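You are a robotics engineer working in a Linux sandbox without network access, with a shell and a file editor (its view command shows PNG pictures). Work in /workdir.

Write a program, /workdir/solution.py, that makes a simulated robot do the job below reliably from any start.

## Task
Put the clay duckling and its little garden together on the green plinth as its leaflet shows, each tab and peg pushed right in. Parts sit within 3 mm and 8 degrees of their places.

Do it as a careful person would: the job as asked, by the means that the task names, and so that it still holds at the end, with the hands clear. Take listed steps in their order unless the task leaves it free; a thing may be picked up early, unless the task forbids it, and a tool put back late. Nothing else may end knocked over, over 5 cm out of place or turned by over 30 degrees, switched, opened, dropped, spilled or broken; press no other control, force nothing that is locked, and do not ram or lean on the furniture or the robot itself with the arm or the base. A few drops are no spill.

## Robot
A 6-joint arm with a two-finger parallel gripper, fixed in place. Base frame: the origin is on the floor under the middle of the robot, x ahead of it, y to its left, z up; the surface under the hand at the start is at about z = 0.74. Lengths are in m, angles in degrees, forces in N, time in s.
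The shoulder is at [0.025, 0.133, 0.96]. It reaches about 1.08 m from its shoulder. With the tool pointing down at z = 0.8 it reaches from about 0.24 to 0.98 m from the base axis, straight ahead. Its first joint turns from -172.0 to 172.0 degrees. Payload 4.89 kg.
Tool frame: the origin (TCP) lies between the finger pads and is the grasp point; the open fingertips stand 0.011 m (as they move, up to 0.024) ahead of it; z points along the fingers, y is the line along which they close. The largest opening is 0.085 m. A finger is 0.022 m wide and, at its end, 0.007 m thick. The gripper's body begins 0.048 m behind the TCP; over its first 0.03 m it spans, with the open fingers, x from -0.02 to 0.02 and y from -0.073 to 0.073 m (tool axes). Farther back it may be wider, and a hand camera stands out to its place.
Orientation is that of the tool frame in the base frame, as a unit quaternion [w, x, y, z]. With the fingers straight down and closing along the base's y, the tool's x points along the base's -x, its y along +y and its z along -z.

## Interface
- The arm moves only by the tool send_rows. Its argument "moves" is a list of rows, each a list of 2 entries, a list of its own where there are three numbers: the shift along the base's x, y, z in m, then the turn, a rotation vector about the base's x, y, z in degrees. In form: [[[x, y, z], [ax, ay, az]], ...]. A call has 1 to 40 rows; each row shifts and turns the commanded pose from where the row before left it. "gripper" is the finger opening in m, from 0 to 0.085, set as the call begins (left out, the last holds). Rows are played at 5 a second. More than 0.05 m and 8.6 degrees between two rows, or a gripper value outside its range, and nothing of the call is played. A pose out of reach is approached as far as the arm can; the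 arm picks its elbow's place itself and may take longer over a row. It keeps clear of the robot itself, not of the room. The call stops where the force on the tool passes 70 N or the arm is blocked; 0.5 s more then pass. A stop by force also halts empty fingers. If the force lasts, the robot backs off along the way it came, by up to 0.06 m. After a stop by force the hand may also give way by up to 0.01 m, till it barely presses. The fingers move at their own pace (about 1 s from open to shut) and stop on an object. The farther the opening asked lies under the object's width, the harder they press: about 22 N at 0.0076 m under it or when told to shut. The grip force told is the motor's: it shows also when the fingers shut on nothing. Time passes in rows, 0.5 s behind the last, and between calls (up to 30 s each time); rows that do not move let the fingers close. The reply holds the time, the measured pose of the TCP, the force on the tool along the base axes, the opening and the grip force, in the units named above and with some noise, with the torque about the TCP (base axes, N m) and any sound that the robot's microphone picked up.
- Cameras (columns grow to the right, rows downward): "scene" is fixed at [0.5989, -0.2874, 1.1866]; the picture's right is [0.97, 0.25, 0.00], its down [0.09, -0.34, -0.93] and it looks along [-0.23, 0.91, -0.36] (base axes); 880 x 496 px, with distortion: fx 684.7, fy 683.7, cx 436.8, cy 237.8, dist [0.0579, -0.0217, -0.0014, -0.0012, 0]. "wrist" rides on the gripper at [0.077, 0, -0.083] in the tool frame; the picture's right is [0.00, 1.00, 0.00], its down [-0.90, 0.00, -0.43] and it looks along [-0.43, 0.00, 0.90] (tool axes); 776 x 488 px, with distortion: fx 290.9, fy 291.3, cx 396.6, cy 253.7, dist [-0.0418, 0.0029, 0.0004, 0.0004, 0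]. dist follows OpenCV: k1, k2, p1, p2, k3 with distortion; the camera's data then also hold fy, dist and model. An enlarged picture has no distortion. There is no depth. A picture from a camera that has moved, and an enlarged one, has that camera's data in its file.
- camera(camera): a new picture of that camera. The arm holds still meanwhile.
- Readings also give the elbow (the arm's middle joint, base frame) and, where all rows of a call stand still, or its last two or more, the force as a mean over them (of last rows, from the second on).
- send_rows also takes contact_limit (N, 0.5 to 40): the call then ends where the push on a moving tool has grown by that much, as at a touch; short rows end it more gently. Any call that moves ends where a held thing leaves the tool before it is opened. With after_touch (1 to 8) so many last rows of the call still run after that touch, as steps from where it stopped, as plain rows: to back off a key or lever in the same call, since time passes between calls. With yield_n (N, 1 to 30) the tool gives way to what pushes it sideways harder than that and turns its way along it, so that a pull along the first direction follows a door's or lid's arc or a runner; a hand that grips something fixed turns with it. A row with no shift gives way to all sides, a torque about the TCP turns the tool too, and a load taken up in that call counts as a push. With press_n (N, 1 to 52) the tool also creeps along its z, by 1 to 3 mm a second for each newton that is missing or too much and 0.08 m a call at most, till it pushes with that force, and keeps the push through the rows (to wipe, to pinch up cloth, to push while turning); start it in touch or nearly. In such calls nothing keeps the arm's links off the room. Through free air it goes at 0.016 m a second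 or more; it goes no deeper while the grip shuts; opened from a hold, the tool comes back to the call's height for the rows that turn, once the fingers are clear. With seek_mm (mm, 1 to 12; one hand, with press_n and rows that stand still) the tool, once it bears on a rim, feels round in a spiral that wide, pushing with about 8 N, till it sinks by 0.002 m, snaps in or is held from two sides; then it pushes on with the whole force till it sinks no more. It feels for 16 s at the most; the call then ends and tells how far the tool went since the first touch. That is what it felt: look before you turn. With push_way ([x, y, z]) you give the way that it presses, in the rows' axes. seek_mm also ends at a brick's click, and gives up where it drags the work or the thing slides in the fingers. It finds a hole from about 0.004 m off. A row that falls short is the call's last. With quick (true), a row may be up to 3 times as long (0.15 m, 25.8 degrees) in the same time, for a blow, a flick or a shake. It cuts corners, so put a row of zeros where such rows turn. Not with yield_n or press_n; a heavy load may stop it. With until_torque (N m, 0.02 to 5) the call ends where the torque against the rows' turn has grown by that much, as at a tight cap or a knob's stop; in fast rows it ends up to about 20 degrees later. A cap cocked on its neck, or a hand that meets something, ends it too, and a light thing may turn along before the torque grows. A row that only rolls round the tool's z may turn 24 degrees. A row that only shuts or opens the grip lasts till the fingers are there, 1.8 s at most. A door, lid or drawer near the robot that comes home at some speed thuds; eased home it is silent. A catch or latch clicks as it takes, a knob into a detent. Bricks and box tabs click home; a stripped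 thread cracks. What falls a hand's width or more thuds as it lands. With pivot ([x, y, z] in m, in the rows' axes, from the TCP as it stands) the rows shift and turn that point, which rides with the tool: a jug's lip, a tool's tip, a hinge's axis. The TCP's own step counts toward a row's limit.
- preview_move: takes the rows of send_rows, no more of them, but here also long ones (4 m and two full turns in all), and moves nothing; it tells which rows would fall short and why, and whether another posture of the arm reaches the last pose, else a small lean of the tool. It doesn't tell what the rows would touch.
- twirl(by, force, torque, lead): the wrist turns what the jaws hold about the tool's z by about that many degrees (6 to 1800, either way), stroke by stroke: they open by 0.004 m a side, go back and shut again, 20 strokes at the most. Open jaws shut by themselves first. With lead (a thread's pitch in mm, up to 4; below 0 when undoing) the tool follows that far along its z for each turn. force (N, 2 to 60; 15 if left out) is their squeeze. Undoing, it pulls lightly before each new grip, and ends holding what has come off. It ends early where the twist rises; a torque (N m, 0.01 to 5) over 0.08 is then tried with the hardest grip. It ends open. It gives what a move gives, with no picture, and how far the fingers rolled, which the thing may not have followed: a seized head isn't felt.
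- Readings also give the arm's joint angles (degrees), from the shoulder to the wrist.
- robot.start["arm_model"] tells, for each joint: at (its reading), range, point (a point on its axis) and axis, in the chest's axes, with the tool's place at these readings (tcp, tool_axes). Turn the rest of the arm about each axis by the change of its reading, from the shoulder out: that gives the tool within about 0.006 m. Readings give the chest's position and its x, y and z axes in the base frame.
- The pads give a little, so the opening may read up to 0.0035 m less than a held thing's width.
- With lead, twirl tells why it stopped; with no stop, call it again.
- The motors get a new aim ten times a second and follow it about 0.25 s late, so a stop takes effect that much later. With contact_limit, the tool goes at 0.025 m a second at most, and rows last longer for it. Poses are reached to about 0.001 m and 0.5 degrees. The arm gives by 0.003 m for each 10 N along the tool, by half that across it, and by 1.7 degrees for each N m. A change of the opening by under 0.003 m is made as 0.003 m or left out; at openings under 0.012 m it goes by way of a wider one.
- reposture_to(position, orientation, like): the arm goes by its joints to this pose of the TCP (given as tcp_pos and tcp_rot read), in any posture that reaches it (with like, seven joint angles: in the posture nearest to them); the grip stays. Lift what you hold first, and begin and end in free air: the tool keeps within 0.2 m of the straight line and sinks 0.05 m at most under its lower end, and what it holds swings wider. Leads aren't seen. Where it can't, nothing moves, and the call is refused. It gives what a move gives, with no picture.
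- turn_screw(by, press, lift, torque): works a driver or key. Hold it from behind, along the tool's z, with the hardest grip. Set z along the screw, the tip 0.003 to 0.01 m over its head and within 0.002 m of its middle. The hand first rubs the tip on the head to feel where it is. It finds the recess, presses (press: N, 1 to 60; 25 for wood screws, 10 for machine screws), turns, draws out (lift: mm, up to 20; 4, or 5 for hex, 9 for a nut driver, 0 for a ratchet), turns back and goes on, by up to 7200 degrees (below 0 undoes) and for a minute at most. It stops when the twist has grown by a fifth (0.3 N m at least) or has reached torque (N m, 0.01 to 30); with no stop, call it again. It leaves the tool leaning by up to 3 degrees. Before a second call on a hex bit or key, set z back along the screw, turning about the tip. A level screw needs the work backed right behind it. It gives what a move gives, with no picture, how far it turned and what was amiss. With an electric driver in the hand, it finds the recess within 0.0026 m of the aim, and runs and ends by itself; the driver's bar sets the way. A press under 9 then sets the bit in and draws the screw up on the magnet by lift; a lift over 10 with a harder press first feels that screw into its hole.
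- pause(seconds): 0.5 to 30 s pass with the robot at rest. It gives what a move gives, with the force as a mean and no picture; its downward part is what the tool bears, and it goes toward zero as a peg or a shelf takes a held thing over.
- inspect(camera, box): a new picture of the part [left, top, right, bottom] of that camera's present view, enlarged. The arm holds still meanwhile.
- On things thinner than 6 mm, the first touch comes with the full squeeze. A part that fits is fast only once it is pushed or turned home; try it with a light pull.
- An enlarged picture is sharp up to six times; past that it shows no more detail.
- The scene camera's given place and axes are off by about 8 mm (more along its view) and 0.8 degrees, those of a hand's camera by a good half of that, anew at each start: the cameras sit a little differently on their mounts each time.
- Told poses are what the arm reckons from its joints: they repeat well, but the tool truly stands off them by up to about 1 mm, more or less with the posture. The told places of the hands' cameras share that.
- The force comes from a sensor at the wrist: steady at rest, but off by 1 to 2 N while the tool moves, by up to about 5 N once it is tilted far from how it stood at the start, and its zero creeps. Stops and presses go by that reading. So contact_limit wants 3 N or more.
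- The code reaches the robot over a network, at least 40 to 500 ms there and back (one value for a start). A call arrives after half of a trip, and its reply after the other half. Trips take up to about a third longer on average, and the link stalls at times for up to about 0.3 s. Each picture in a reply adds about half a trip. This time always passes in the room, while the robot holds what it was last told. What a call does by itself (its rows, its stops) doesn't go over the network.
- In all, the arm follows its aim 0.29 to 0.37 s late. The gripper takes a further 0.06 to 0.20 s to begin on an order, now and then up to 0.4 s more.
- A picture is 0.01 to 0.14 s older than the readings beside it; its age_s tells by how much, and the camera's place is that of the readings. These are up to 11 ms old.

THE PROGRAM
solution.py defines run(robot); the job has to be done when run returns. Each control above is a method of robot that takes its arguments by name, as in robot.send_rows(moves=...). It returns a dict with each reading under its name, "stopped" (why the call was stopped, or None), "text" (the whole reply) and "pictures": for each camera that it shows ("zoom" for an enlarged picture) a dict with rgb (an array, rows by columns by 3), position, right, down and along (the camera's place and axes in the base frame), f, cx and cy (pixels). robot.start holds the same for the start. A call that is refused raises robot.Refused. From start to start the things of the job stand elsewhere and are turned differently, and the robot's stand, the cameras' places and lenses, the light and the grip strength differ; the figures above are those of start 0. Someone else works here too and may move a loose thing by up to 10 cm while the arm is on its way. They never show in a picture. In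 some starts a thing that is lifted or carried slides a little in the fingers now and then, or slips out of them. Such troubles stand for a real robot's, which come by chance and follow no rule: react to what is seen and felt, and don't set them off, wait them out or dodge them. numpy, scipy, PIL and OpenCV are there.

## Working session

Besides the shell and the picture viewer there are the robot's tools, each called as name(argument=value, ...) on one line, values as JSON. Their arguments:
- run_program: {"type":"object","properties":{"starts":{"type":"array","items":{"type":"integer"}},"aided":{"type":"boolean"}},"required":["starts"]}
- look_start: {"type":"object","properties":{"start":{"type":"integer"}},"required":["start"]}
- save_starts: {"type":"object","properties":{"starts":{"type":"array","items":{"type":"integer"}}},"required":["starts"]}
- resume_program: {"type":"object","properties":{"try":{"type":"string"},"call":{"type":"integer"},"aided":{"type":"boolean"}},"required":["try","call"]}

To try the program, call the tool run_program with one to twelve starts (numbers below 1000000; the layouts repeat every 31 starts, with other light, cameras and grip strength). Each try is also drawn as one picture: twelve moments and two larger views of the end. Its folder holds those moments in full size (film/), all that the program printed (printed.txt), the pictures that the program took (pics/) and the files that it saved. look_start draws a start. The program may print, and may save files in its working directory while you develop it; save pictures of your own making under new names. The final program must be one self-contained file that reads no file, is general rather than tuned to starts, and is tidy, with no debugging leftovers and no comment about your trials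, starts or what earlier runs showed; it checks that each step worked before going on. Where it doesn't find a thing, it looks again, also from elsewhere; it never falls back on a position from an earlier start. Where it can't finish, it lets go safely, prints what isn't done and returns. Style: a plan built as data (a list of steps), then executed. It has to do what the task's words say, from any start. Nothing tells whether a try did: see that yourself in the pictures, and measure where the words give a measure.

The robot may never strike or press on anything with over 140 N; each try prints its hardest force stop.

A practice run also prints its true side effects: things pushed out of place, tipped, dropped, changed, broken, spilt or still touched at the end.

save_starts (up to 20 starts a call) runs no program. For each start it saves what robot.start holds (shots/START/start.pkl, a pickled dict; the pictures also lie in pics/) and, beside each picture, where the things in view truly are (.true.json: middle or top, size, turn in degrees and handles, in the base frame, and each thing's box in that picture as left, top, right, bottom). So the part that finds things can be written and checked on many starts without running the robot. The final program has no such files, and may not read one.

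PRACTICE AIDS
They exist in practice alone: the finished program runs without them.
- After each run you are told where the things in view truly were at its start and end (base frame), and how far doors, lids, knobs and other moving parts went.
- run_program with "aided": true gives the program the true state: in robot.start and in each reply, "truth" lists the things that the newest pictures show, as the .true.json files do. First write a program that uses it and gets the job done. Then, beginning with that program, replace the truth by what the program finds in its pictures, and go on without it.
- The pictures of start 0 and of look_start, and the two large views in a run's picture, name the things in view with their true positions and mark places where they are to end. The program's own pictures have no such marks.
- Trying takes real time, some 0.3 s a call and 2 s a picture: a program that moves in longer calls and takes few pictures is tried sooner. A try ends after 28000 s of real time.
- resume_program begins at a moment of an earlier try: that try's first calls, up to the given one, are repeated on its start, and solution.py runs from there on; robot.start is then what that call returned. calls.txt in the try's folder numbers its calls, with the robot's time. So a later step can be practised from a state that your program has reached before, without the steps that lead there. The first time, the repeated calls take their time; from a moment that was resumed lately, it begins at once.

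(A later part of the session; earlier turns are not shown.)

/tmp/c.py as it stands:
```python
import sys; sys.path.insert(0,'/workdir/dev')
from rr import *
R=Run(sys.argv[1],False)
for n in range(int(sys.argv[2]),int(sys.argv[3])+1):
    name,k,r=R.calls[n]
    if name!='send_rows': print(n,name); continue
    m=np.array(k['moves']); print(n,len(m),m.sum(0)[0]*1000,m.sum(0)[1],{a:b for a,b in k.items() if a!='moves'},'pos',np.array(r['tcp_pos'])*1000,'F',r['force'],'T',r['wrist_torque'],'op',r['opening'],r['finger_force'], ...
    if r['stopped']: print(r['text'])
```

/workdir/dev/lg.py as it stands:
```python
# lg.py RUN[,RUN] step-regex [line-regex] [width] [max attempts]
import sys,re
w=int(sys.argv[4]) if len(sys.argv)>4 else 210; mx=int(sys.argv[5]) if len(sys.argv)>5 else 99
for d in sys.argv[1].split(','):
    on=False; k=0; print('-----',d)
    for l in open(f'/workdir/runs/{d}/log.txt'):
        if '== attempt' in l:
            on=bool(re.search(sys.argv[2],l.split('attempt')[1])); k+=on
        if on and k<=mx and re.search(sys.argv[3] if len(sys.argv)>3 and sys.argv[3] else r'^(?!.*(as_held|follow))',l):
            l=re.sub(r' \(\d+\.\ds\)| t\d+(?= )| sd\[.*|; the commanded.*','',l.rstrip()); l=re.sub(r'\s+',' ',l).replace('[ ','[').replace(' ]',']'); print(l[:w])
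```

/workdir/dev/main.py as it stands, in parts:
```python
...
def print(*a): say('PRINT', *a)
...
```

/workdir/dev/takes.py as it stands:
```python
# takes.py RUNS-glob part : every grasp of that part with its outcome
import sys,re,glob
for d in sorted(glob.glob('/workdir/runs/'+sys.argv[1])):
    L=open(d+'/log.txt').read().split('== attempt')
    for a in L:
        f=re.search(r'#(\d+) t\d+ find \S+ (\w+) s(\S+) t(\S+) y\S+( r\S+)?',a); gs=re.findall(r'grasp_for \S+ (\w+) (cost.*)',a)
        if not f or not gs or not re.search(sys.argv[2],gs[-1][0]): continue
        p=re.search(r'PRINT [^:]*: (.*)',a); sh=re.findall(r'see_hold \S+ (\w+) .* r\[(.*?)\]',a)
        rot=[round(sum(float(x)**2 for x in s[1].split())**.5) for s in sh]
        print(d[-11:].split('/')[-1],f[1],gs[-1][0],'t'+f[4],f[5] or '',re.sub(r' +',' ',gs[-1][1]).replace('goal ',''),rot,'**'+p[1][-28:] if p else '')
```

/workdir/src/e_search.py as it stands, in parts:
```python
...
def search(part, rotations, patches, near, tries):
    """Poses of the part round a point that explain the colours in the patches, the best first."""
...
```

```bash
cd /workdir && python3 /tmp/c.py 019_start39 173 180 | cut -c1-230 | grep -E "^[0-9]"; python3 dev/lg.py 019_start39 'foot' 'find|grasp_for|PRINT|stroke' 150 | head -48; grep -hE -A3 "stroke_for.* way" runs/01[89]_start*/log.txt | grep -E "stroke_for|PRINT" | cut -c1-140 | head -20
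```

```text
173 inspect
174 14 [ 49.63 -56.13 -53.15] [ 32.13  12.95 -44.74] {'gripper': np.float64(0.03145565212276295)} pos [659.6 578.6 803.7] F [0.6, 0.3, -0.6] T [-0.05, 0.11, 0.03] op 0.0317 0.0 None None
175 inspect
176 11 [ -5.9    5.96 -32.37] [ 0.07  0.04 -0.14] {'contact_limit': 4} pos [653.4 585.2 771.9] F [0.6, 0.3, -0.3] T [-0.07, 0.09, 0.04] op 0.0317 0.1 None None
177 3 [-0.19  0.1  -1.63] [-0.05 -0.04  0.03] {} pos [653.2 585.2 769.8] F [0.3, 0.1, -0.3] T [-0.01, 0.05, 0.03] op 0.0317 0.1 None None
178 1 [0 0 0] [0 0 0] {'gripper': 0.011455652122762953} pos [653.1 585.1 770.3] F [1.4, 0.6, 1.2] T [0.04, 0.07, 0.0] op 0.0179 0.8 stopped in row 1: the force on the tool passed its limit at 70 N (the readings are from after the 
179 8 [ 6.41 -6.41 33.81] [0. 0. 0.] {} pos [660.1 578.6 803.4] F [0.2, 0.3, -0.8] T [-0.03, 0.03, 0.03] op 0.0176 0.0 None None
180 inspect
----- 019_start39
#30 find foot s0.79 t48.7 y158.2 [e[-1.1 -1. 0.1] y158.0]
#30 grasp_for foot cost 5.3 w22.3 lean 3>3 goal z0.741 y[-0.92 -0.38 -0.]
#56 find foot s0.74 t49.6 y5.7 [e[-0.5 -0.8 0.3] y5.0]
#56 grasp_for foot cost 3.8 w22.3 lean 53>3 goal z0.750 y[0.92 0.38 -0.]
#97 find foot s0.70 t45.3 y117.9 [e[-0.8 -0.6 -0.4] y118.0]
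#97 grasp_for foot cost 11.1 w22.0 lean 37>37 goal z0.741 y[0.91 0.29 -0.3]
PRINT right foot: the arm was stopped (stopped in row 16: the held thing left the tool)
#127 find foot s0.78 t162.9 y35.3 [e[-0.2 -0.3 1.] y35.0]
#127 grasp_for foot cost 22.0 w23.2 lean 31>60 goal z0.753 y[-0.99 -0.13 -0.]
PRINT right foot: the fingers missed the foot
#143 find foot s0.71 t163.1 y25.7 [e[-0.5 -1.4 0.9] y25.0]
#143 grasp_for foot cost 24.1 w23.1 lean 30>61 goal z0.753 y[-0.99 0.04 0.16]
PRINT right foot: the fingers missed the foot
#159 find foot s0.80 t162.6 y32.1 [e[-0.2 -0.8 0.9] y32.0]
#159 grasp_for foot cost 26.7 w23.2 lean 30>60 goal z0.750 y[-0.99 -0.07 0.13]
PRINT right foot: the fingers missed the foot
#173 find foot s0.70 t162.7 y24.9 [e[-0.3 -0.3 1.3] y25.0]
#173 grasp_for foot cost 29.6 w22.5 lean 15>61 goal z0.758 y[-0.93 0.3 0.22]
PRINT right foot: the foot has turned in the fingers
PRINT right foot: no foot is to be seen
#218 find foot s0.80 t162.8 y35.1 [e[0. -1.1 1.] y35.0]
#218 grasp_for foot cost 31.0 w22.2 lean 30>64 goal z0.758 y[-0.9 0.37 0.23]
PRINT right foot: the fingers missed the foot
#233 find foot s0.73 t148.9 y69.5 [e[-0.1 -0.9 0.6] y70.0]
#233 grasp_for foot cost 29.2 w21.6 lean 15>63 goal z0.760 y[-0.87 0.01 -0.5]
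#268 find foot s0.74 t162.7 y-60.5 [e[-0.7 -0.6 0.6] y-61.0]
#268 grasp_for foot cost 30.4 w24.4 lean 22>62 goal z0.755 y[-0.79 -0.61 -0.05]
PRINT right foot: the arm was stopped (stopped in row 10: the held thing left the tool)
#298 find foot s0.77 t162.7 y-39.9 [e[-1.1 -1.2 1.2] y-40.0]
#298 grasp_for foot cost 29.4 w25.2 lean 52>52 goal z0.760 y[0.42 0.89 0.18]
#328 find foot s0.69 t163.2 y-55.2 [e[-1.2 -0.8 0.8] y-55.0]
#328 grasp_for foot cost 33.7 w22.3 lean 8>61 goal z0.764 y[-0.92 -0.38 0.]
#356 find foot s0.69 t49.7 y-26.2 [e[-0.7 -0.3 0.3] y-26.0]
#356 grasp_for foot cost 7.2 w22.7 lean 52>3 goal z0.751 y[0.95 0.31 0.02]
#411 t937 stroke_for (6.4s) wing way[ 35.36 -35.36   0.  ] z[-0.56  0.56 -0.6 ] y[-0.43  0.43  0.8 ] at[-325.21 -186.42    7.02]
#454 t1058 stroke_for (5.9s) wing way[ 25.  -43.3   0. ] z[-0.56  0.56 -0.6 ] y[-0.43  0.43  0.8 ] at[-319.31 -166.61    7.73]
#402 t993 stroke_for (2.1s) wing way[-50.   0.   0.] z[ 0.32  0.32 -0.89] y[-0.63 -0.63 -0.45] at[-208.84  219.25    5.87]
#417 t917 stroke_for (6.5s) wing way[ 35.36 -35.36   0.  ] z[-0.56  0.56 -0.6 ] y[-0.43  0.43  0.8 ] at[-325.44 -186.69    6.84]
#503 t1167 stroke_for (5.8s) wing way[ 35.36 -35.36   0.  ] z[-0.56  0.56 -0.6 ] y[-0.43  0.43  0.8 ] at[-315.25 -277.38    5.78]
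#86 t277 stroke_for (5.4s) foot way[ -0. -50.   0.] z[-0.4   0.69 -0.6 ] y[-0.3   0.52  0.8 ] at[-314.24  -29.26   13.03]
```

```bash
cd /workdir && python3 dev/takes.py '01[789]_start*' foot 2>&1 | awk '{t=substr($4,2)+0; if (t<100) print}' | python3 -c "
import sys,re,collections
B=collections.defaultdict(list)
for l in sys.stdin:
    c=float(re.search(r'cost (\S+)',l)[1]); le=int(re.search(r'lean (\d+)',l)[1]); bad='**' in l
    B[min(int(c//3)*3,18)].append(bad)
    if bad or c>10.5: print(l.strip()[:150])
for k in sorted(B): print(k,len(B[k]),sum(B[k]))
"
```

```text
017_start1 116 foot t50.0  cost 6.9 w22.8 lean 60>10 z0.750 t0 y[0.96 0.29 0.04] [] **he held thing left the tool)
017_start1 203 foot t48.9  cost 14.5 w22.3 lean 3>3 z0.741 t49 y[-0.92 -0.38 0. ] [2]
017_start10 96 foot t49.4  cost 18.3 w22.9 lean 45>45 z0.742 t49 y[-0.97 -0.26 0. ] [] **the fingers missed the foot
017_start10 182 foot t75.3  cost 19.6 w21.9 lean 45>45 z0.744 t75 y[ 0.11 -0.72 -0.69] [5]
017_start10 209 foot t76.0  cost 22.5 w25.9 lean 7>62 z0.742 t48 y[ 0.41 -0.48 0.78] [1]
017_start12 99 foot t48.6  cost 12.6 w24.9 lean 22>23 z0.741 t49 y[ 0.34 0.7 -0.63] [15]
017_start13 73 foot t94.8  cost 31.8 w24.2 lean 23>45 z0.752 t61 y[-0.37 -0.82 -0.43] [] **the fingers missed the foot
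017_start13 84 foot t70.4  cost 27.8 w23.8 lean 15>60 z0.749 t32 y[ 0.39 -0.04 -0.92] [11]
017_start13 117 foot t77.1  cost 20.9 w25.3 lean 60>37 z0.749 t45 y[-0.44 -0.63 0.64] [] **the fingers missed the foot
017_start13 128 foot t77.3  cost 20.3 w25.5 lean 8>60 z0.742 t40 y[ 0.43 0.58 -0.69] [] **the fingers missed the foot
017_start13 144 foot t78.6  cost 21.3 w25.4 lean 37>59 z0.749 t45 y[ 0.4 0.62 -0.68] [2]
017_start13 169 foot t49.2  cost 5.7 w22.5 lean 53>4 z0.750 t0 y[ 0.94 0.35 -0.04] [1] **he held thing left the tool)
017_start2 30 foot t49.4  cost 14.4 w24.9 lean 38>24 z0.741 t45 y[-0.41 -0.68 0.61] [2]
017_start2 49 foot t44.9  cost 4.1 w23.3 lean 45>0 z0.750 t0 y[-1. 0. -0.] [1] **he held thing left the tool)
017_start5 48 foot t49.9  cost 12.7 w22.3 lean 8>16 z0.744 t45 y[-0.92 -0.38 0. ] [3]
018_start11 77 foot t49.7  cost 11.5 w22.3 lean 23>23 z0.742 t50 y[0.92 0.38 0. ] [3]
018_start12 93 foot t48.7  cost 12.3 w23.7 lean 22>22 z0.741 t49 y[ 0.75 0.57 -0.34] [3]
018_start15 75 foot t77.7  cost 11.3 w25.5 lean 23>55 z0.750 t0 y[-0.38 0.92 0. ] [] **he held thing left the tool)
018_start15 100 foot t76.3  cost 21.1 w25.9 lean 8>63 z0.745 t37 y[ 0.48 -0.45 0.75] [] **the fingers missed the foot
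018_start15 117 foot t78.8  cost 21.1 w25.8 lean 8>60 z0.742 t49 y[ 0.33 -0.49 0.81] [5]
018_start35 102 foot t50.0  cost 11.2 w22.7 lean 45>5 z0.750 t0 y[-0.96 0.29 0.03] [1, 1, 1]
018_start36 49 foot t50.1  cost 12.8 w22.3 lean 8>16 z0.744 t45 y[-0.92 -0.38 0. ] [3]
018_start5 49 foot t49.6  cost 12.5 w22.4 lean 8>12 z0.744 t45 y[ 0.93 0.36 -0.06] [3]
018_start8 93 foot t45.5  cost 11.4 w22.1 lean 37>37 z0.741 t46 y[ 0.91 0.29 -0.29] [1]
019_start33 30 foot t49.3  cost 14.3 w24.8 lean 38>24 z0.744 t45 y[-0.52 -0.66 0.54] [4]
019_start33 99 foot t49.7  cost 10.7 w22.3 lean 3>3 z0.742 t50 y[ 0.92 0.38 -0. ] [2]
019_start39 97 foot t45.3  cost 11.1 w22.0 lean 37>37 z0.741 t45 y[ 0.91 0.29 -0.3 ] [1] **he held thing left the tool)
019_start41 93 foot t49.5  cost 16.7 w22.9 lean 45>45 z0.742 t49 y[-0.97 -0.26 0. ] [] **he held thing left the tool)
019_start43 93 foot t49.3  cost 11.5 w23.6 lean 23>23 z0.742 t49 y[ 0.75 0.56 -0.34] [4]
019_start44 30 foot t49.3  cost 3.8 w22.3 lean 53>3 z0.751 t0 y[0.92 0.38 0. ] [1] **e plinth is not where it was
019_start44 144 foot t94.6  cost 34.2 w24.1 lean 22>44 z0.752 t61 y[-0.35 -0.83 -0.45] [4]
019_start46 72 foot t76.7  cost 10.6 w25.5 lean 23>54 z0.751 t0 y[-0.38 0.92 0. ] [] **he held thing left the tool)
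019_start46 99 foot t75.9  cost 20.9 w25.3 lean 0>65 z0.750 t39 y[ 0.43 -0.88 0.18] [1]
3 59 3
6 39 1
9 16 3
12 8 0
15 1 1
18 12 5
```

```bash
cd /workdir && wc -l src/*.py && cat src/k_build.py
```

```text
   102 src/a_head.py
    34 src/b0_paint.py
   137 src/b_shape.py
   203 src/c_kit.py
   165 src/d_vision.py
   197 src/e_search.py
    91 src/f_kin.py
    85 src/g_room.py
   114 src/h_arm.py
   330 src/i_shop.py
   139 src/j_grasp.py
   480 src/k_build.py
  2077 total


# ---------------------------------------------------------------- handling the parts

def lying(part, attitude, spot):
    """The part's pose in that attitude, with its middle over a spot and its lowest point on the table."""
    T = pose(attitude[:3, :3])
    middle = apply(T, part.shape.middle)
    return shift([spot[0] - middle[0], spot[1] - middle[1], TABLE - apply(T, part.shape.points)[:, 2].min()]) @ T


class Handler(Workplace):
    """Chooses grips, takes parts, sees how they sit in the fingers and lays them down.

    The retreat is the pose to draw back to if something goes wrong in a narrow place.  Spurned are the grips that went
    wrong in this step; detours counts how often in a row its part was laid down to be gripped anew, strokes how often
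    it was raked.
    """
    PIVOTS = [np.eye(4)] + [turn(Y, a) for a in (-30, -14, 14, 30)] + [turn(a, b) for a in (X, Z) for b in (-14, 14)]

    def __init__(self, robot):
        super().__init__(robot)
        self.grasp = self.width = self.lay_up = self.retreat = None
        self.spurned, self.detours, self.strokes = [], 0, 0

    def host(self, step):
        return next(t for t in [self.plinth, *self.built] if t.part is step.host)

    def goals(self, step):
        """All poses in which the step's part sits right."""
        return self.host(step).pose @ step.seat @ step.part.turns

    # ------------------------------------------------------------ planning

    def clearings(self, thing):
        """The three roomiest spots on the table."""
        spots = self.on_mat(np.arange(-0.16, 0.29, 0.04), np.arange(-0.26, 0.01, 0.04))
        room = self.obstacles([thing]).room(spots + 0.01 * Z)
        merit, chosen = np.minimum(room, 0.13) - 0.1 * np.linalg.norm(spots - self.on_mat([0.08], [-0.16]), axis=1), []
        for _ in range(3):
            chosen.append(spots[merit.argmax()])
            merit[np.linalg.norm(spots - chosen[-1], axis=1) < 0.06] -= 0.03
        return chosen

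    def onward_costs(self, step, laid, obstacles):
        """For poses of the step's part on the table that differ only in place and heading: the cost of going on."""
        things = [Thing(step.part, T) for T in laid[:24:8]]
        picked = [picks(thing, pinches(thing, step.part.grip), obstacles, self.spurned) for thing in things]
        grasp = best_grasp([*map(np.concatenate, zip(*picked))], self.goals(step), 0, step.depth, obstacles)
        if grasp is None:
            return np.full(len(laid), 40.0)
        T = laid @ grasp.pose
        gap = obstacles.gap(T, grasp.width, grasp.slack, STANDOFF)
        costs = awkwardness(T) + awkwardness(T @ shift(-STANDOFF * Z)) + tightness(gap)
        return np.minimum(grasp.cost + costs - min(costs.min(), 40), 40)

    def stages(self, thing, up, step=None):
        """Poses for laying down a part that lay with that side up, and what each costs with a view to the step.

        Stood on the tip of its stem, a part would topple and roll away.
        """
        part, obstacles, spots = thing.part, self.obstacles([thing]), self.clearings(thing)
        due = step is not None and part is step.part
        rests = [min(part.turns[:, :3, :3] @ rest, key=lambda r: angle(r, up)) for rest in part.rests]
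        goals, costs = [], []
        for rest in [up] + [rest for rest in rests if due and angle(rest, up) > 8]:
            attitudes = [turn(Z, yaw) @ align(rest, Z) for yaw in range(0, 360, 15)]
            laid = np.array([lying(part, attitude, spot) for spot in spots for attitude in attitudes])
            onward = self.onward_costs(step, laid, obstacles) if due else np.zeros(len(laid))
            onward += 1.5 * (rest is not up) + 10 * (len(part.stems) > 0 and rest[2] > 0.95)
            for short in [0] + [a for a in (15, 30, 45, 60) if a < angle(rest, up) - 30]:
                tipped = turn(np.cross(up, rest), short) if short else np.eye(4)
                poses = np.array([lying(part, T @ tipped, apply(T, part.shape.middle)) for T in laid])
                for drop in (0, 3, 8):
                    goals.append(shift(drop * MM * Z) @ poses)
                    costs.append(onward + drop / 2 + short / 4)
        return np.concatenate(goals), np.concatenate(costs)

    def grasp_for(self, thing, step):
        """The best grip on a thing: for the step's seat, or for laying it where it is handier or out of the way."""
        obstacles, options, toll = self.obstacles([thing]), [], 1 + 4 * self.detours
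        stages = cache(lambda: self.stages(thing, thing.pose[2, :3], step))

        def within(cost):
            return any(grasp and grasp.cost < cost for grasp in options)

        def staged(picked):
            goals, costs = stages()
            grasp = best_grasp(picked, goals, costs + toll, 0, obstacles)
            return grasp if grasp and grasp.cost < costs.min() + toll + 28 else None

        picked = picks(thing, pinches(thing, thing.part.grip), obstacles, self.spurned)
        if thing.part is step.part:
            options.append(best_grasp(picked, self.goals(step), 0, step.depth, obstacles))
        if len(picked[0]) and not within(toll + 3):
            options.append(staged(picked))
        if not within(toll + 9):
            options.append(staged(picks(thing, makeshifts(thing), obstacles, self.spurned)))
        return min(filter(None, options), key=lambda grasp: grasp.cost, default=None)

    def stroke_for(self, thing):
        """The best stroke of the fingertips that draws a thing toward more room: where it begins, and its way."""
        obstacles, options = self.obstacles([thing]), []
        ways = np.vstack([length * heading(np.arange(0, 360, 15)) for length in (0.025, 0.05)])
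        tracks = [*thing.middle[:2], TABLE + 0.01] + np.multiply.outer(np.linspace(0, 1, 5), ways)
        low, high = (np.array([obstacles.room(points + height * Z) for points in tracks]) for height in (0, 0.1))
        room = np.minimum(low, high / 2)
        gain = (room[-1] - room[0]) * (low.min(0) > min(low[0, 0] - MM, 0.015))
        for k in np.argsort(-gain)[:6]:
            T, cost = raking_pose(thing, ways[k], obstacles, self.chance)
            if gain[k] > 4 * MM and cost < np.inf:
                options.append((cost - gain[k] / (4 * MM), T, ways[k]))
        return min(options, key=lambda option: option[0])[1:] if options else None

    def choose(self, wanted, step):
        """What to move, with a grip or else a stroke: the wanted thing, or a neighbour in the fingers' way."""
        for thing in sorted(self.loose, key=lambda t: np.linalg.norm(t.middle - wanted.middle)):
            if np.linalg.norm(thing.middle - wanted.middle) < 0.08:
                grasp = self.grasp_for(thing, step)
                cornered = self.obstacles([thing]).room(thing.middle[None] + 0.1 * Z)[0] < 0.03
                poor = not grasp or (cornered and grasp.cost > 10 + 4 * self.strokes)
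                stroke = self.stroke_for(thing) if poor else None
                if grasp or stroke:
                    return thing, grasp, stroke
        raise Setback(f'the {wanted.part.name} cannot be gripped')

    def as_held(self, goals, surcharges, depth):
        """The best of the goals for the part as it sits in the hand."""
        held = np.array([inv(self.hold)]), np.array([self.width]), np.zeros(1), np.zeros(1)
        return best_grasp(held, goals, surcharges, depth, self.obstacles(), allowance=1.5 * MM)

    # ------------------------------------------------------------ taking and laying down

    def ground_under(self, thing):
        """The height of the flat top that the thing lies on."""
        tops = [t.pose[2, 3] + t.part.shape.corners[0][:, 2].max() for t in [self.plinth, *self.blocks]
                if t.part.shape.depth(apply(inv(t.pose), (thing.middle * [1, 1, 0] + (TABLE + 0.01) * Z)[None]))[0] < 0]
        return max(tops, default=TABLE)

    def rake(self, thing, T, way):
        """Sets the shut fingertips down behind a part, or on its back, and draws it along the table."""
        above = shift((apply(thing.pose, thing.part.shape.points)[:, 2].max() - TABLE + 5 * MM) * Z) @ T
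        self.go(above @ shift(-0.015 * Z), 0)
        self.retreat, self.arm.tare, thing.near = self.arm.aim, self.arm.force, False
        self.arm.line(above, 0.004, contact_limit=3)
        self.arm.feel(-Z, (self.arm.pose - T)[2, 3] + 2 * MM, 2)
        self.arm.move_by(way, 0.003, touching=True, contact_limit=8)
        self.arm.move_by((self.retreat - self.arm.aim)[2, 3] * Z, 0.008)
        self.retreat, self.strokes = None, self.strokes + 1

    def holding(self):
        """Whether the fingers stand on something about as wide as was planned."""
        return max(self.grasp.width - 6 * MM, 2.5 * MM) < self.arm.opening < self.grasp.width + 3 * MM

    def take(self, thing, grasp):
        """Grips the part where a last look shows it; the fingertips feel for the ground if they come near to it."""
        T, noted, name = thing.pose @ grasp.pose, thing.middle, thing.part.name
        self.grasp, self.lay_up, clearness = grasp, thing.pose[2, :3], thing.score
        self.go(T @ shift(-STANDOFF * Z), grasp.width + grasp.slack)
        fit([thing], [(1, 2, 3)], [self.picture('wrist', noted, 0.045)], (3, 2, 1.5, 1, 0.7))
        if thing.score < 0.4 * clearness or np.linalg.norm(thing.middle - noted) > 3 * MM:
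            raise Setback(f'the {name} is not where it was')
        T = shift((thing.middle - noted) * [1, 1, 0]) @ T
        self.retreat, self.arm.tare = self.arm.aim, self.arm.force
        self.arm.line(T @ shift(-1.5 * MM * Z), 0.004, contact_limit=4)
        if np.linalg.norm((self.arm.pose - T)[:3, 3]) > 4 * MM:
            raise Setback(f'the fingers met something beside the {name}')
        self.arm.line(T, touching=True)
        spare = hand_bottom(T[None], np.array([grasp.width]), grasp.slack)[0] - self.ground_under(thing)
        if spare < 2 * MM:
            self.arm.feel(-Z, max(spare, 0) + 2.5 * MM, 1.2)
            borne = (self.arm.force - self.arm.tare)[2]
            self.arm.move_by((max(spare, 0) + 0.3 * MM * borne) * Z, touching=True)
        self.arm.grip(grasp.width - SQUEEZE)
        if not self.holding():
            self.arm.grip(grasp.width + grasp.slack)
            raise Setback(f'the fingers missed the {name}')
        self.loose.remove(thing)
        self.held, self.hold = thing, inv(self.arm.pose) @ thing.pose
        self.width = np.clip(grasp.width, self.arm.opening, self.arm.opening + 2 * MM)

    def lift(self):
        """Lifts the held part clear and sees how it sits in the hand."""
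        lifts = np.array([shift(0.03 * Z) @ self.arm.aim, self.arm.aim @ shift(-STANDOFF * Z)])
        gaps = self.obstacles().gap(lifts, self.width, held=self.held_beads())
        self.arm.line(lifts[np.minimum(gaps, 6 * MM).argmax()], 0.006)
        self.retreat = None
        if not self.see_hold():
            raise Setback(f'the {self.held.part.name} has turned in the fingers')

    def see_hold(self, views=None):
        """Finds the held part in the views, even if it has turned or slid a little; tells whether that worked."""
        views = views or [self.picture('wrist', self.carried().middle, 0.045)]
        held, trials = self.held, []
        for pivot in self.PIVOTS:
            held.pose = self.arm.pose @ pivot @ self.hold
            fit([held], [(2, 10, 10)], views, (4, 3, 2, 1.5, 1, 0.7))
            trials.append((held.evidence + (0 if trials else 3 * MM), held.score, held.pose))
        _, held.score, held.pose = max(trials, key=lambda trial: trial[0])
        seen = held.score > 0.24 and self.holding()
        if seen:
            self.note_hold()
        return seen

    def note_hold(self):
        """Takes over the pose in which the held part was seen; a turn that doesn't show stays as it was."""
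        hold = inv(self.arm.pose) @ self.held.pose
        if self.held.part.blind:
            hold[:3, :3] = (align(self.hold[:3, 2], hold[:3, 2]) @ self.hold)[:3, :3]
        self.hold = hold
        self.carried()

    def read_socket(self):
        """Shows the held part's underside to the fixed camera and notes how the socket in it is turned."""
        camera = View(self.robot.start['pictures']['scene'], self.mounts['scene'])
        spots = self.on_mat((-0.1, 0, 0.1, 0.2), (-0.25, -0.15), (0.09, 0.14, 0.2))
        spots = spots[camera.shows(camera.project(spots), 40)]
        k, tilt, aside, spin = map(np.ravel, np.meshgrid(range(len(spots)), np.radians([55, 65, 75, 85]),
                                                         range(-30, 31, 15), np.radians(range(0, 360, 20))))
        sight = unit(camera.eye - spots[k])
        under = heading(bearing(sight.T) + aside) * np.sin(tilt)[:, None] - np.outer(np.cos(tilt), Z)
        across = np.outer(np.cos(spin), Z) + np.sin(spin)[:, None] * np.cross(Z, under)
        T = frames(across, -under, spots[k]) @ inv(self.hold)
        cost = 6 * (1 - (under * sight).sum(1)) + 3 * spots[k, 2] + np.linalg.norm(camera.eye - spots[k], axis=1)
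        cost += awkwardness(T) + np.nan_to_num(abs(joints_for(T) - joints_for(self.arm.aim)).max(1)) / 200
        cost += self.chance.random(len(T)) * min(self.setbacks, 5) * 0.4
        cost[self.obstacles().gap(T, self.width, held=self.held_beads()) < 15 * MM] = np.inf
        if not np.isfinite(cost).any():
            raise Setback(f'there is no place to show the {self.held.part.name}')
        self.go(T[cost.argmin()])
        view = self.picture('scene', self.carried().middle, 0.04)
        fit([self.held], [(5, 2, 2)], [view], (7, 5, 3, 2, 1))
        yaw = socket_turn(self.held, view)
        if yaw is None:
            raise Setback(f'the socket of the {self.held.part.name} is not to be seen')
        socket = inv(self.arm.pose @ self.hold) @ self.held.pose @ turn(Z, yaw)
        self.hold = self.hold @ turn(Z, bearing(socket[:3, 0]))

    def let_go(self):
        """Opens the fingers a little and draws them back; gives the part, which is loose again."""
        thing, self.held, self.retreat = self.carried(), None, None
        self.loose.append(thing)
        roomy = self.obstacles([thing]).gap(self.arm.pose[None], self.width, 2 * LETTING_GO, STANDOFF)[0] > MM
        self.arm.grip(self.width + LETTING_GO * (1 + roomy))
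        self.arm.line(self.arm.aim @ shift(-STANDOFF * Z), 0.008)
        return thing

    def lay_down(self, step=None):
        """Lays the held part on a free spot: as it suits the step best, or else just as it was taken."""
        grasp = step and self.as_held(*self.stages(self.held, self.lay_up, step), 0)
        stride = 0.004 if grasp else 0.002
        if not grasp:
            self.hold = inv(self.grasp.pose)
            grasp = self.as_held(*self.stages(self.held, self.lay_up), 0)
        if not grasp:
            raise Setback(f'there is no place to lay the {self.held.part.name}')
        T = grasp.goal @ grasp.pose
        self.go(shift(0.025 * Z) @ T)
        self.retreat, self.arm.tare = self.arm.aim, self.arm.force
        self.arm.line(shift(3 * MM * Z) @ T, stride, contact_limit=3)
        self.arm.feel(-Z, (self.arm.pose - T)[2, 3] + 2.5 * MM, 1.0)
        self.let_go().near = False

    def regain(self, step=None):
        """Draws back from a narrow place and empties the hand; looks over the table if a part or the plinth is lost."""
        retreat, self.retreat = self.retreat, None
        if retreat is not None or self.held is not None:
            self.arm.line(self.arm.aim if retreat is None else retreat, 0.005)
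        if self.held is not None and self.arm.opening < max(self.grasp.width - SQUEEZE, 0) + MM:
            self.held, self.outdated = None, True
        if self.outdated:
            self.survey()
        if self.held is not None:
            self.lay_down(step if self.see_hold() else None)


# ---------------------------------------------------------------- building

class Builder(Handler):
    """Carries out steps: finds the part, takes it, grips it anew if need be, sets it in and checks its seat."""
    ATTEMPTS = 30
    FUMBLES = [np.eye(4), *[shift(way * MM) for way in (1.6 * Y, -1.6 * Y, 2 * X, -2 * X)], turn(Z, 7), turn(Z, -7)]
    ASKEW = 14

    def seat_error(self, step, thing):
        """How far the part stands out of its seat, how far beside it (m), and by what angle it is turned."""
        seat = self.goals(step)[0]
        x, y, z = apply(inv(seat), thing.middle) - apply(min(step.part.turns, key=lambda S: turn_between(
            seat @ S, thing.pose)), step.part.shape.middle)
        return z, np.hypot(x, y), step.part.turn_between(thing.pose, seat)

    def seated(self, step, thing):
        out, beside, turned = self.seat_error(step, thing)
        return thing.score > 0.35 and abs(out) < 2.3 * MM and beside < 3 * MM and turned < self.ASKEW

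    def sight(self, point):
        """Views of a point on the model from both cameras, with the plinth's pose brought up to date."""
        lower = 0.65 * point + 0.35 * apply(self.plinth.pose, 22 * MM * Z)
        views = [self.picture('wrist', point, 0.06), self.picture('scene', lower, 0.09)]
        if not self.follow(self.plinth, views):
            self.outdated = True
            raise Setback('the plinth is not where it was')
        return views

    def compare(self, step, thing, views):
        """Fits a part and its host together."""
        host = self.host(step)
        fit([thing, host], [(1.5, 6, 6), (0.5, 0.05, 0.3) if host is self.plinth else (1, 0.5, 3)], views,
            (2, 1.5, 1, 0.7, 0.6))
        if thing.part.ball:
            swivel(thing, views, 5 * MM)

    def sits(self, step, thing, views):
        """Whether the views, or else two more from near, show the part in its seat."""
        noted = inv(self.plinth.pose) @ thing.pose
        self.compare(step, thing, views)
        if not self.seated(step, thing):
            views = self.examine(thing)
            thing.pose = self.plinth.pose @ noted
            self.compare(step, thing, views)
        return self.seated(step, thing)

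    def before_hole(self, step, distance, fumble=np.eye(4)):
        """The tool's pose that holds the part so far before its hole."""
        attitude = self.carried().pose
        goal = min(self.goals(step), key=lambda goal: turn_between(goal, attitude))
        if step.part.round:
            goal = pose((align(attitude[:3, 2], goal[:3, 2]) @ attitude)[:3, :3], goal[:3, 3])
        return goal @ fumble @ shift((step.depth + distance) * Z) @ inv(self.hold)

    def seating(self, step):
        """How the part, as it sits in the hand, gets to its seat, or so near that it slides home."""
        grasp = self.as_held(self.goals(step) @ shift(2 * MM * Z), 0, step.depth - 2 * MM)
        if not grasp:
            raise Setback(f'the {step.part.name} cannot be set in as it is held')
        return grasp

    def line_up(self, step):
        """Brings the held part before its hole, looking at both from above and twice from near."""
        grasp = self.seating(step)
        approach = inv(self.plinth.pose) @ grasp.goal @ shift((step.depth + APPROACH) * Z) @ grasp.pose
        above = np.array([shift(height * Z) @ self.plinth.pose @ approach for height in (0.06, 0.03, 0)])
        self.go(above[np.minimum(self.obstacles().gap(above, self.width, held=self.held_beads()), 8 * MM).argmax()])
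        self.sight(apply(grasp.goal, step.depth * Z))
        self.go(self.plinth.pose @ approach)
        self.retreat = self.arm.aim
        for distance in (5 * MM, 2 * MM):
            views = self.sight(self.carried().pose[:3, 3])
            if not self.see_hold(views):
                raise Setback(f'the {step.part.name} has turned in the fingers')
            self.compare(step, self.held, views)
            self.note_hold()
            self.seating(step)
            self.arm.line(self.before_hole(step, distance), 0.004, contact_limit=4)

    def way_in(self, step):
        """The direction of the step's hole, and how hard to push along it without shoving the plinth (N)."""
        inward = -self.goals(step)[0][:3, 2]
        return inward, 7 if inward[2] < -0.9 else 3.2

    def enter(self, step):
        """Feels the held part into the mouth of its hole; if it meets the rim, it is tried a little to each side."""
        (inward, push), way = self.way_in(step), min(step.depth + 2 * MM, 9.5 * MM)
        self.arm.tare = self.arm.force
        for fumble in self.FUMBLES:
            if fumble is not self.FUMBLES[0]:
                self.arm.line(self.before_hole(step, 2 * MM, fumble))
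            gone = self.arm.feel(inward, way, push)
            if gone > way - 2.2 * MM:
                return
            self.arm.move_by(-(gone + 2 * MM) * inward)
        raise Setback(f'the {step.part.name} does not go in')

    def press_home(self, step):
        """Pushes the held part along its hole till it bears."""
        def way_left():
            return self.seat_error(step, self.carried())[0]

        inward, push = self.way_in(step)
        if way_left() > 15 * MM:
            self.arm.move_by((way_left() - 4 * MM) * inward, 0.005, touching=True, contact_limit=push)
        self.arm.feel(inward, way_left() + 4 * MM, push)
        if way_left() > min(6 * MM, step.depth / 2):
            raise Setback(f'the {step.part.name} does not go right in')

    def attempt(self, step):
        """Makes one move toward the step's end; gives the part once it sits."""
        wanted = self.find(step.part, self.goals(step)[0][:3, 3])
        if self.seated(step, wanted):
            return wanted
        thing, grasp, stroke = self.choose(wanted, step)
        if stroke:
            return self.rake(thing, *stroke)
        out, beside, turned = self.seat_error(step, thing)
        in_hole = thing is wanted and out < step.depth - 2 * MM and beside < 5 * MM
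        self.take(thing, grasp)
        outward, way = -self.way_in(step)[0], step.depth - out + 6 * MM
        if in_hole:
            self.retreat = shift(way * outward) @ self.arm.aim
        if not in_hole or turned > self.ASKEW:
            if in_hole:
                self.arm.feel(outward, way, 12)
            self.lift()
            if np.linalg.norm((grasp.goal - self.goals(step)[0])[:3, 3]) > 0.02:
                self.detours += thing is wanted
                self.spurned.append(grasp.pose)
                return self.lay_down(step)
            if thing.part.blind:
                self.read_socket()
            self.line_up(step)
            self.enter(step)
        self.press_home(step)
        self.let_go()
        if not self.sits(step, thing, self.sight(thing.middle)):
            raise Setback(f'the {step.part.name} does not sit right')
        return thing

    def carry_out(self, step):
        """Tries a step till its part sits; tells whether it does.  Whatever goes wrong counts as a setback."""
        self.setbacks, self.detours, self.strokes, self.spurned = 0, 0, 0, []
        for _ in range(self.ATTEMPTS):
            try:
                self.regain(step)
                self.grasp = None
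                thing = self.attempt(step)
            except Exception as setback:
                print(f'{step.name}: {setback}')
                self.setbacks, self.detours = self.setbacks + 1, 0
                self.spurned += [self.grasp.pose] if self.grasp else []
                continue
            if thing is not None:
                self.loose.remove(thing)
                self.done[step.name] = thing
                return True
        return False

    def review(self):
        """Looks the model over from all sides; a part that has come loose counts as not set in."""
        views = []
        for _ in range(4):
            views.append(self.view_from_near(self.plinth.middle, 0.27, 0.1, 36, views, self.plinth))
        self.follow(self.plinth, views)
        for step in reversed(PLAN):
            threaded = step.depth > 20 * MM
            if not threaded and not self.sits(step, self.done[step.name], views):
                print(f'{step.name}: it has come loose')
                self.loose.append(self.done.pop(step.name))

    def withdraw(self):
        """Lays down what the hand holds and takes it up and away from the model."""
        self.outdated = False
        self.regain()
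        if self.mat is not None:
            self.view_from_near(apply(self.mat.pose, self.HUB), 0.36, tilt=0)

    def persist(self, action):
        """Does what isn't a step, with a few tries."""
        for _ in range(3):
            try:
                return action()
            except Exception as setback:
                print(setback)
                self.setbacks += 1

    def open_steps(self):
        return [step for step in PLAN if step.name not in self.done]

    def build(self):
        """Carries out the open steps in their order; tells whether all worked."""
        return all(self.carry_out(step) for step in self.open_steps())


def run(robot):
    builder = Builder(robot)
    if builder.build():
        builder.persist(builder.review)
        builder.build()
    builder.persist(builder.withdraw)
    missing = [step.name for step in builder.open_steps()]
    print(f"Not done: {', '.join(missing)}." if missing else 'The duckling and its garden are built.')
```

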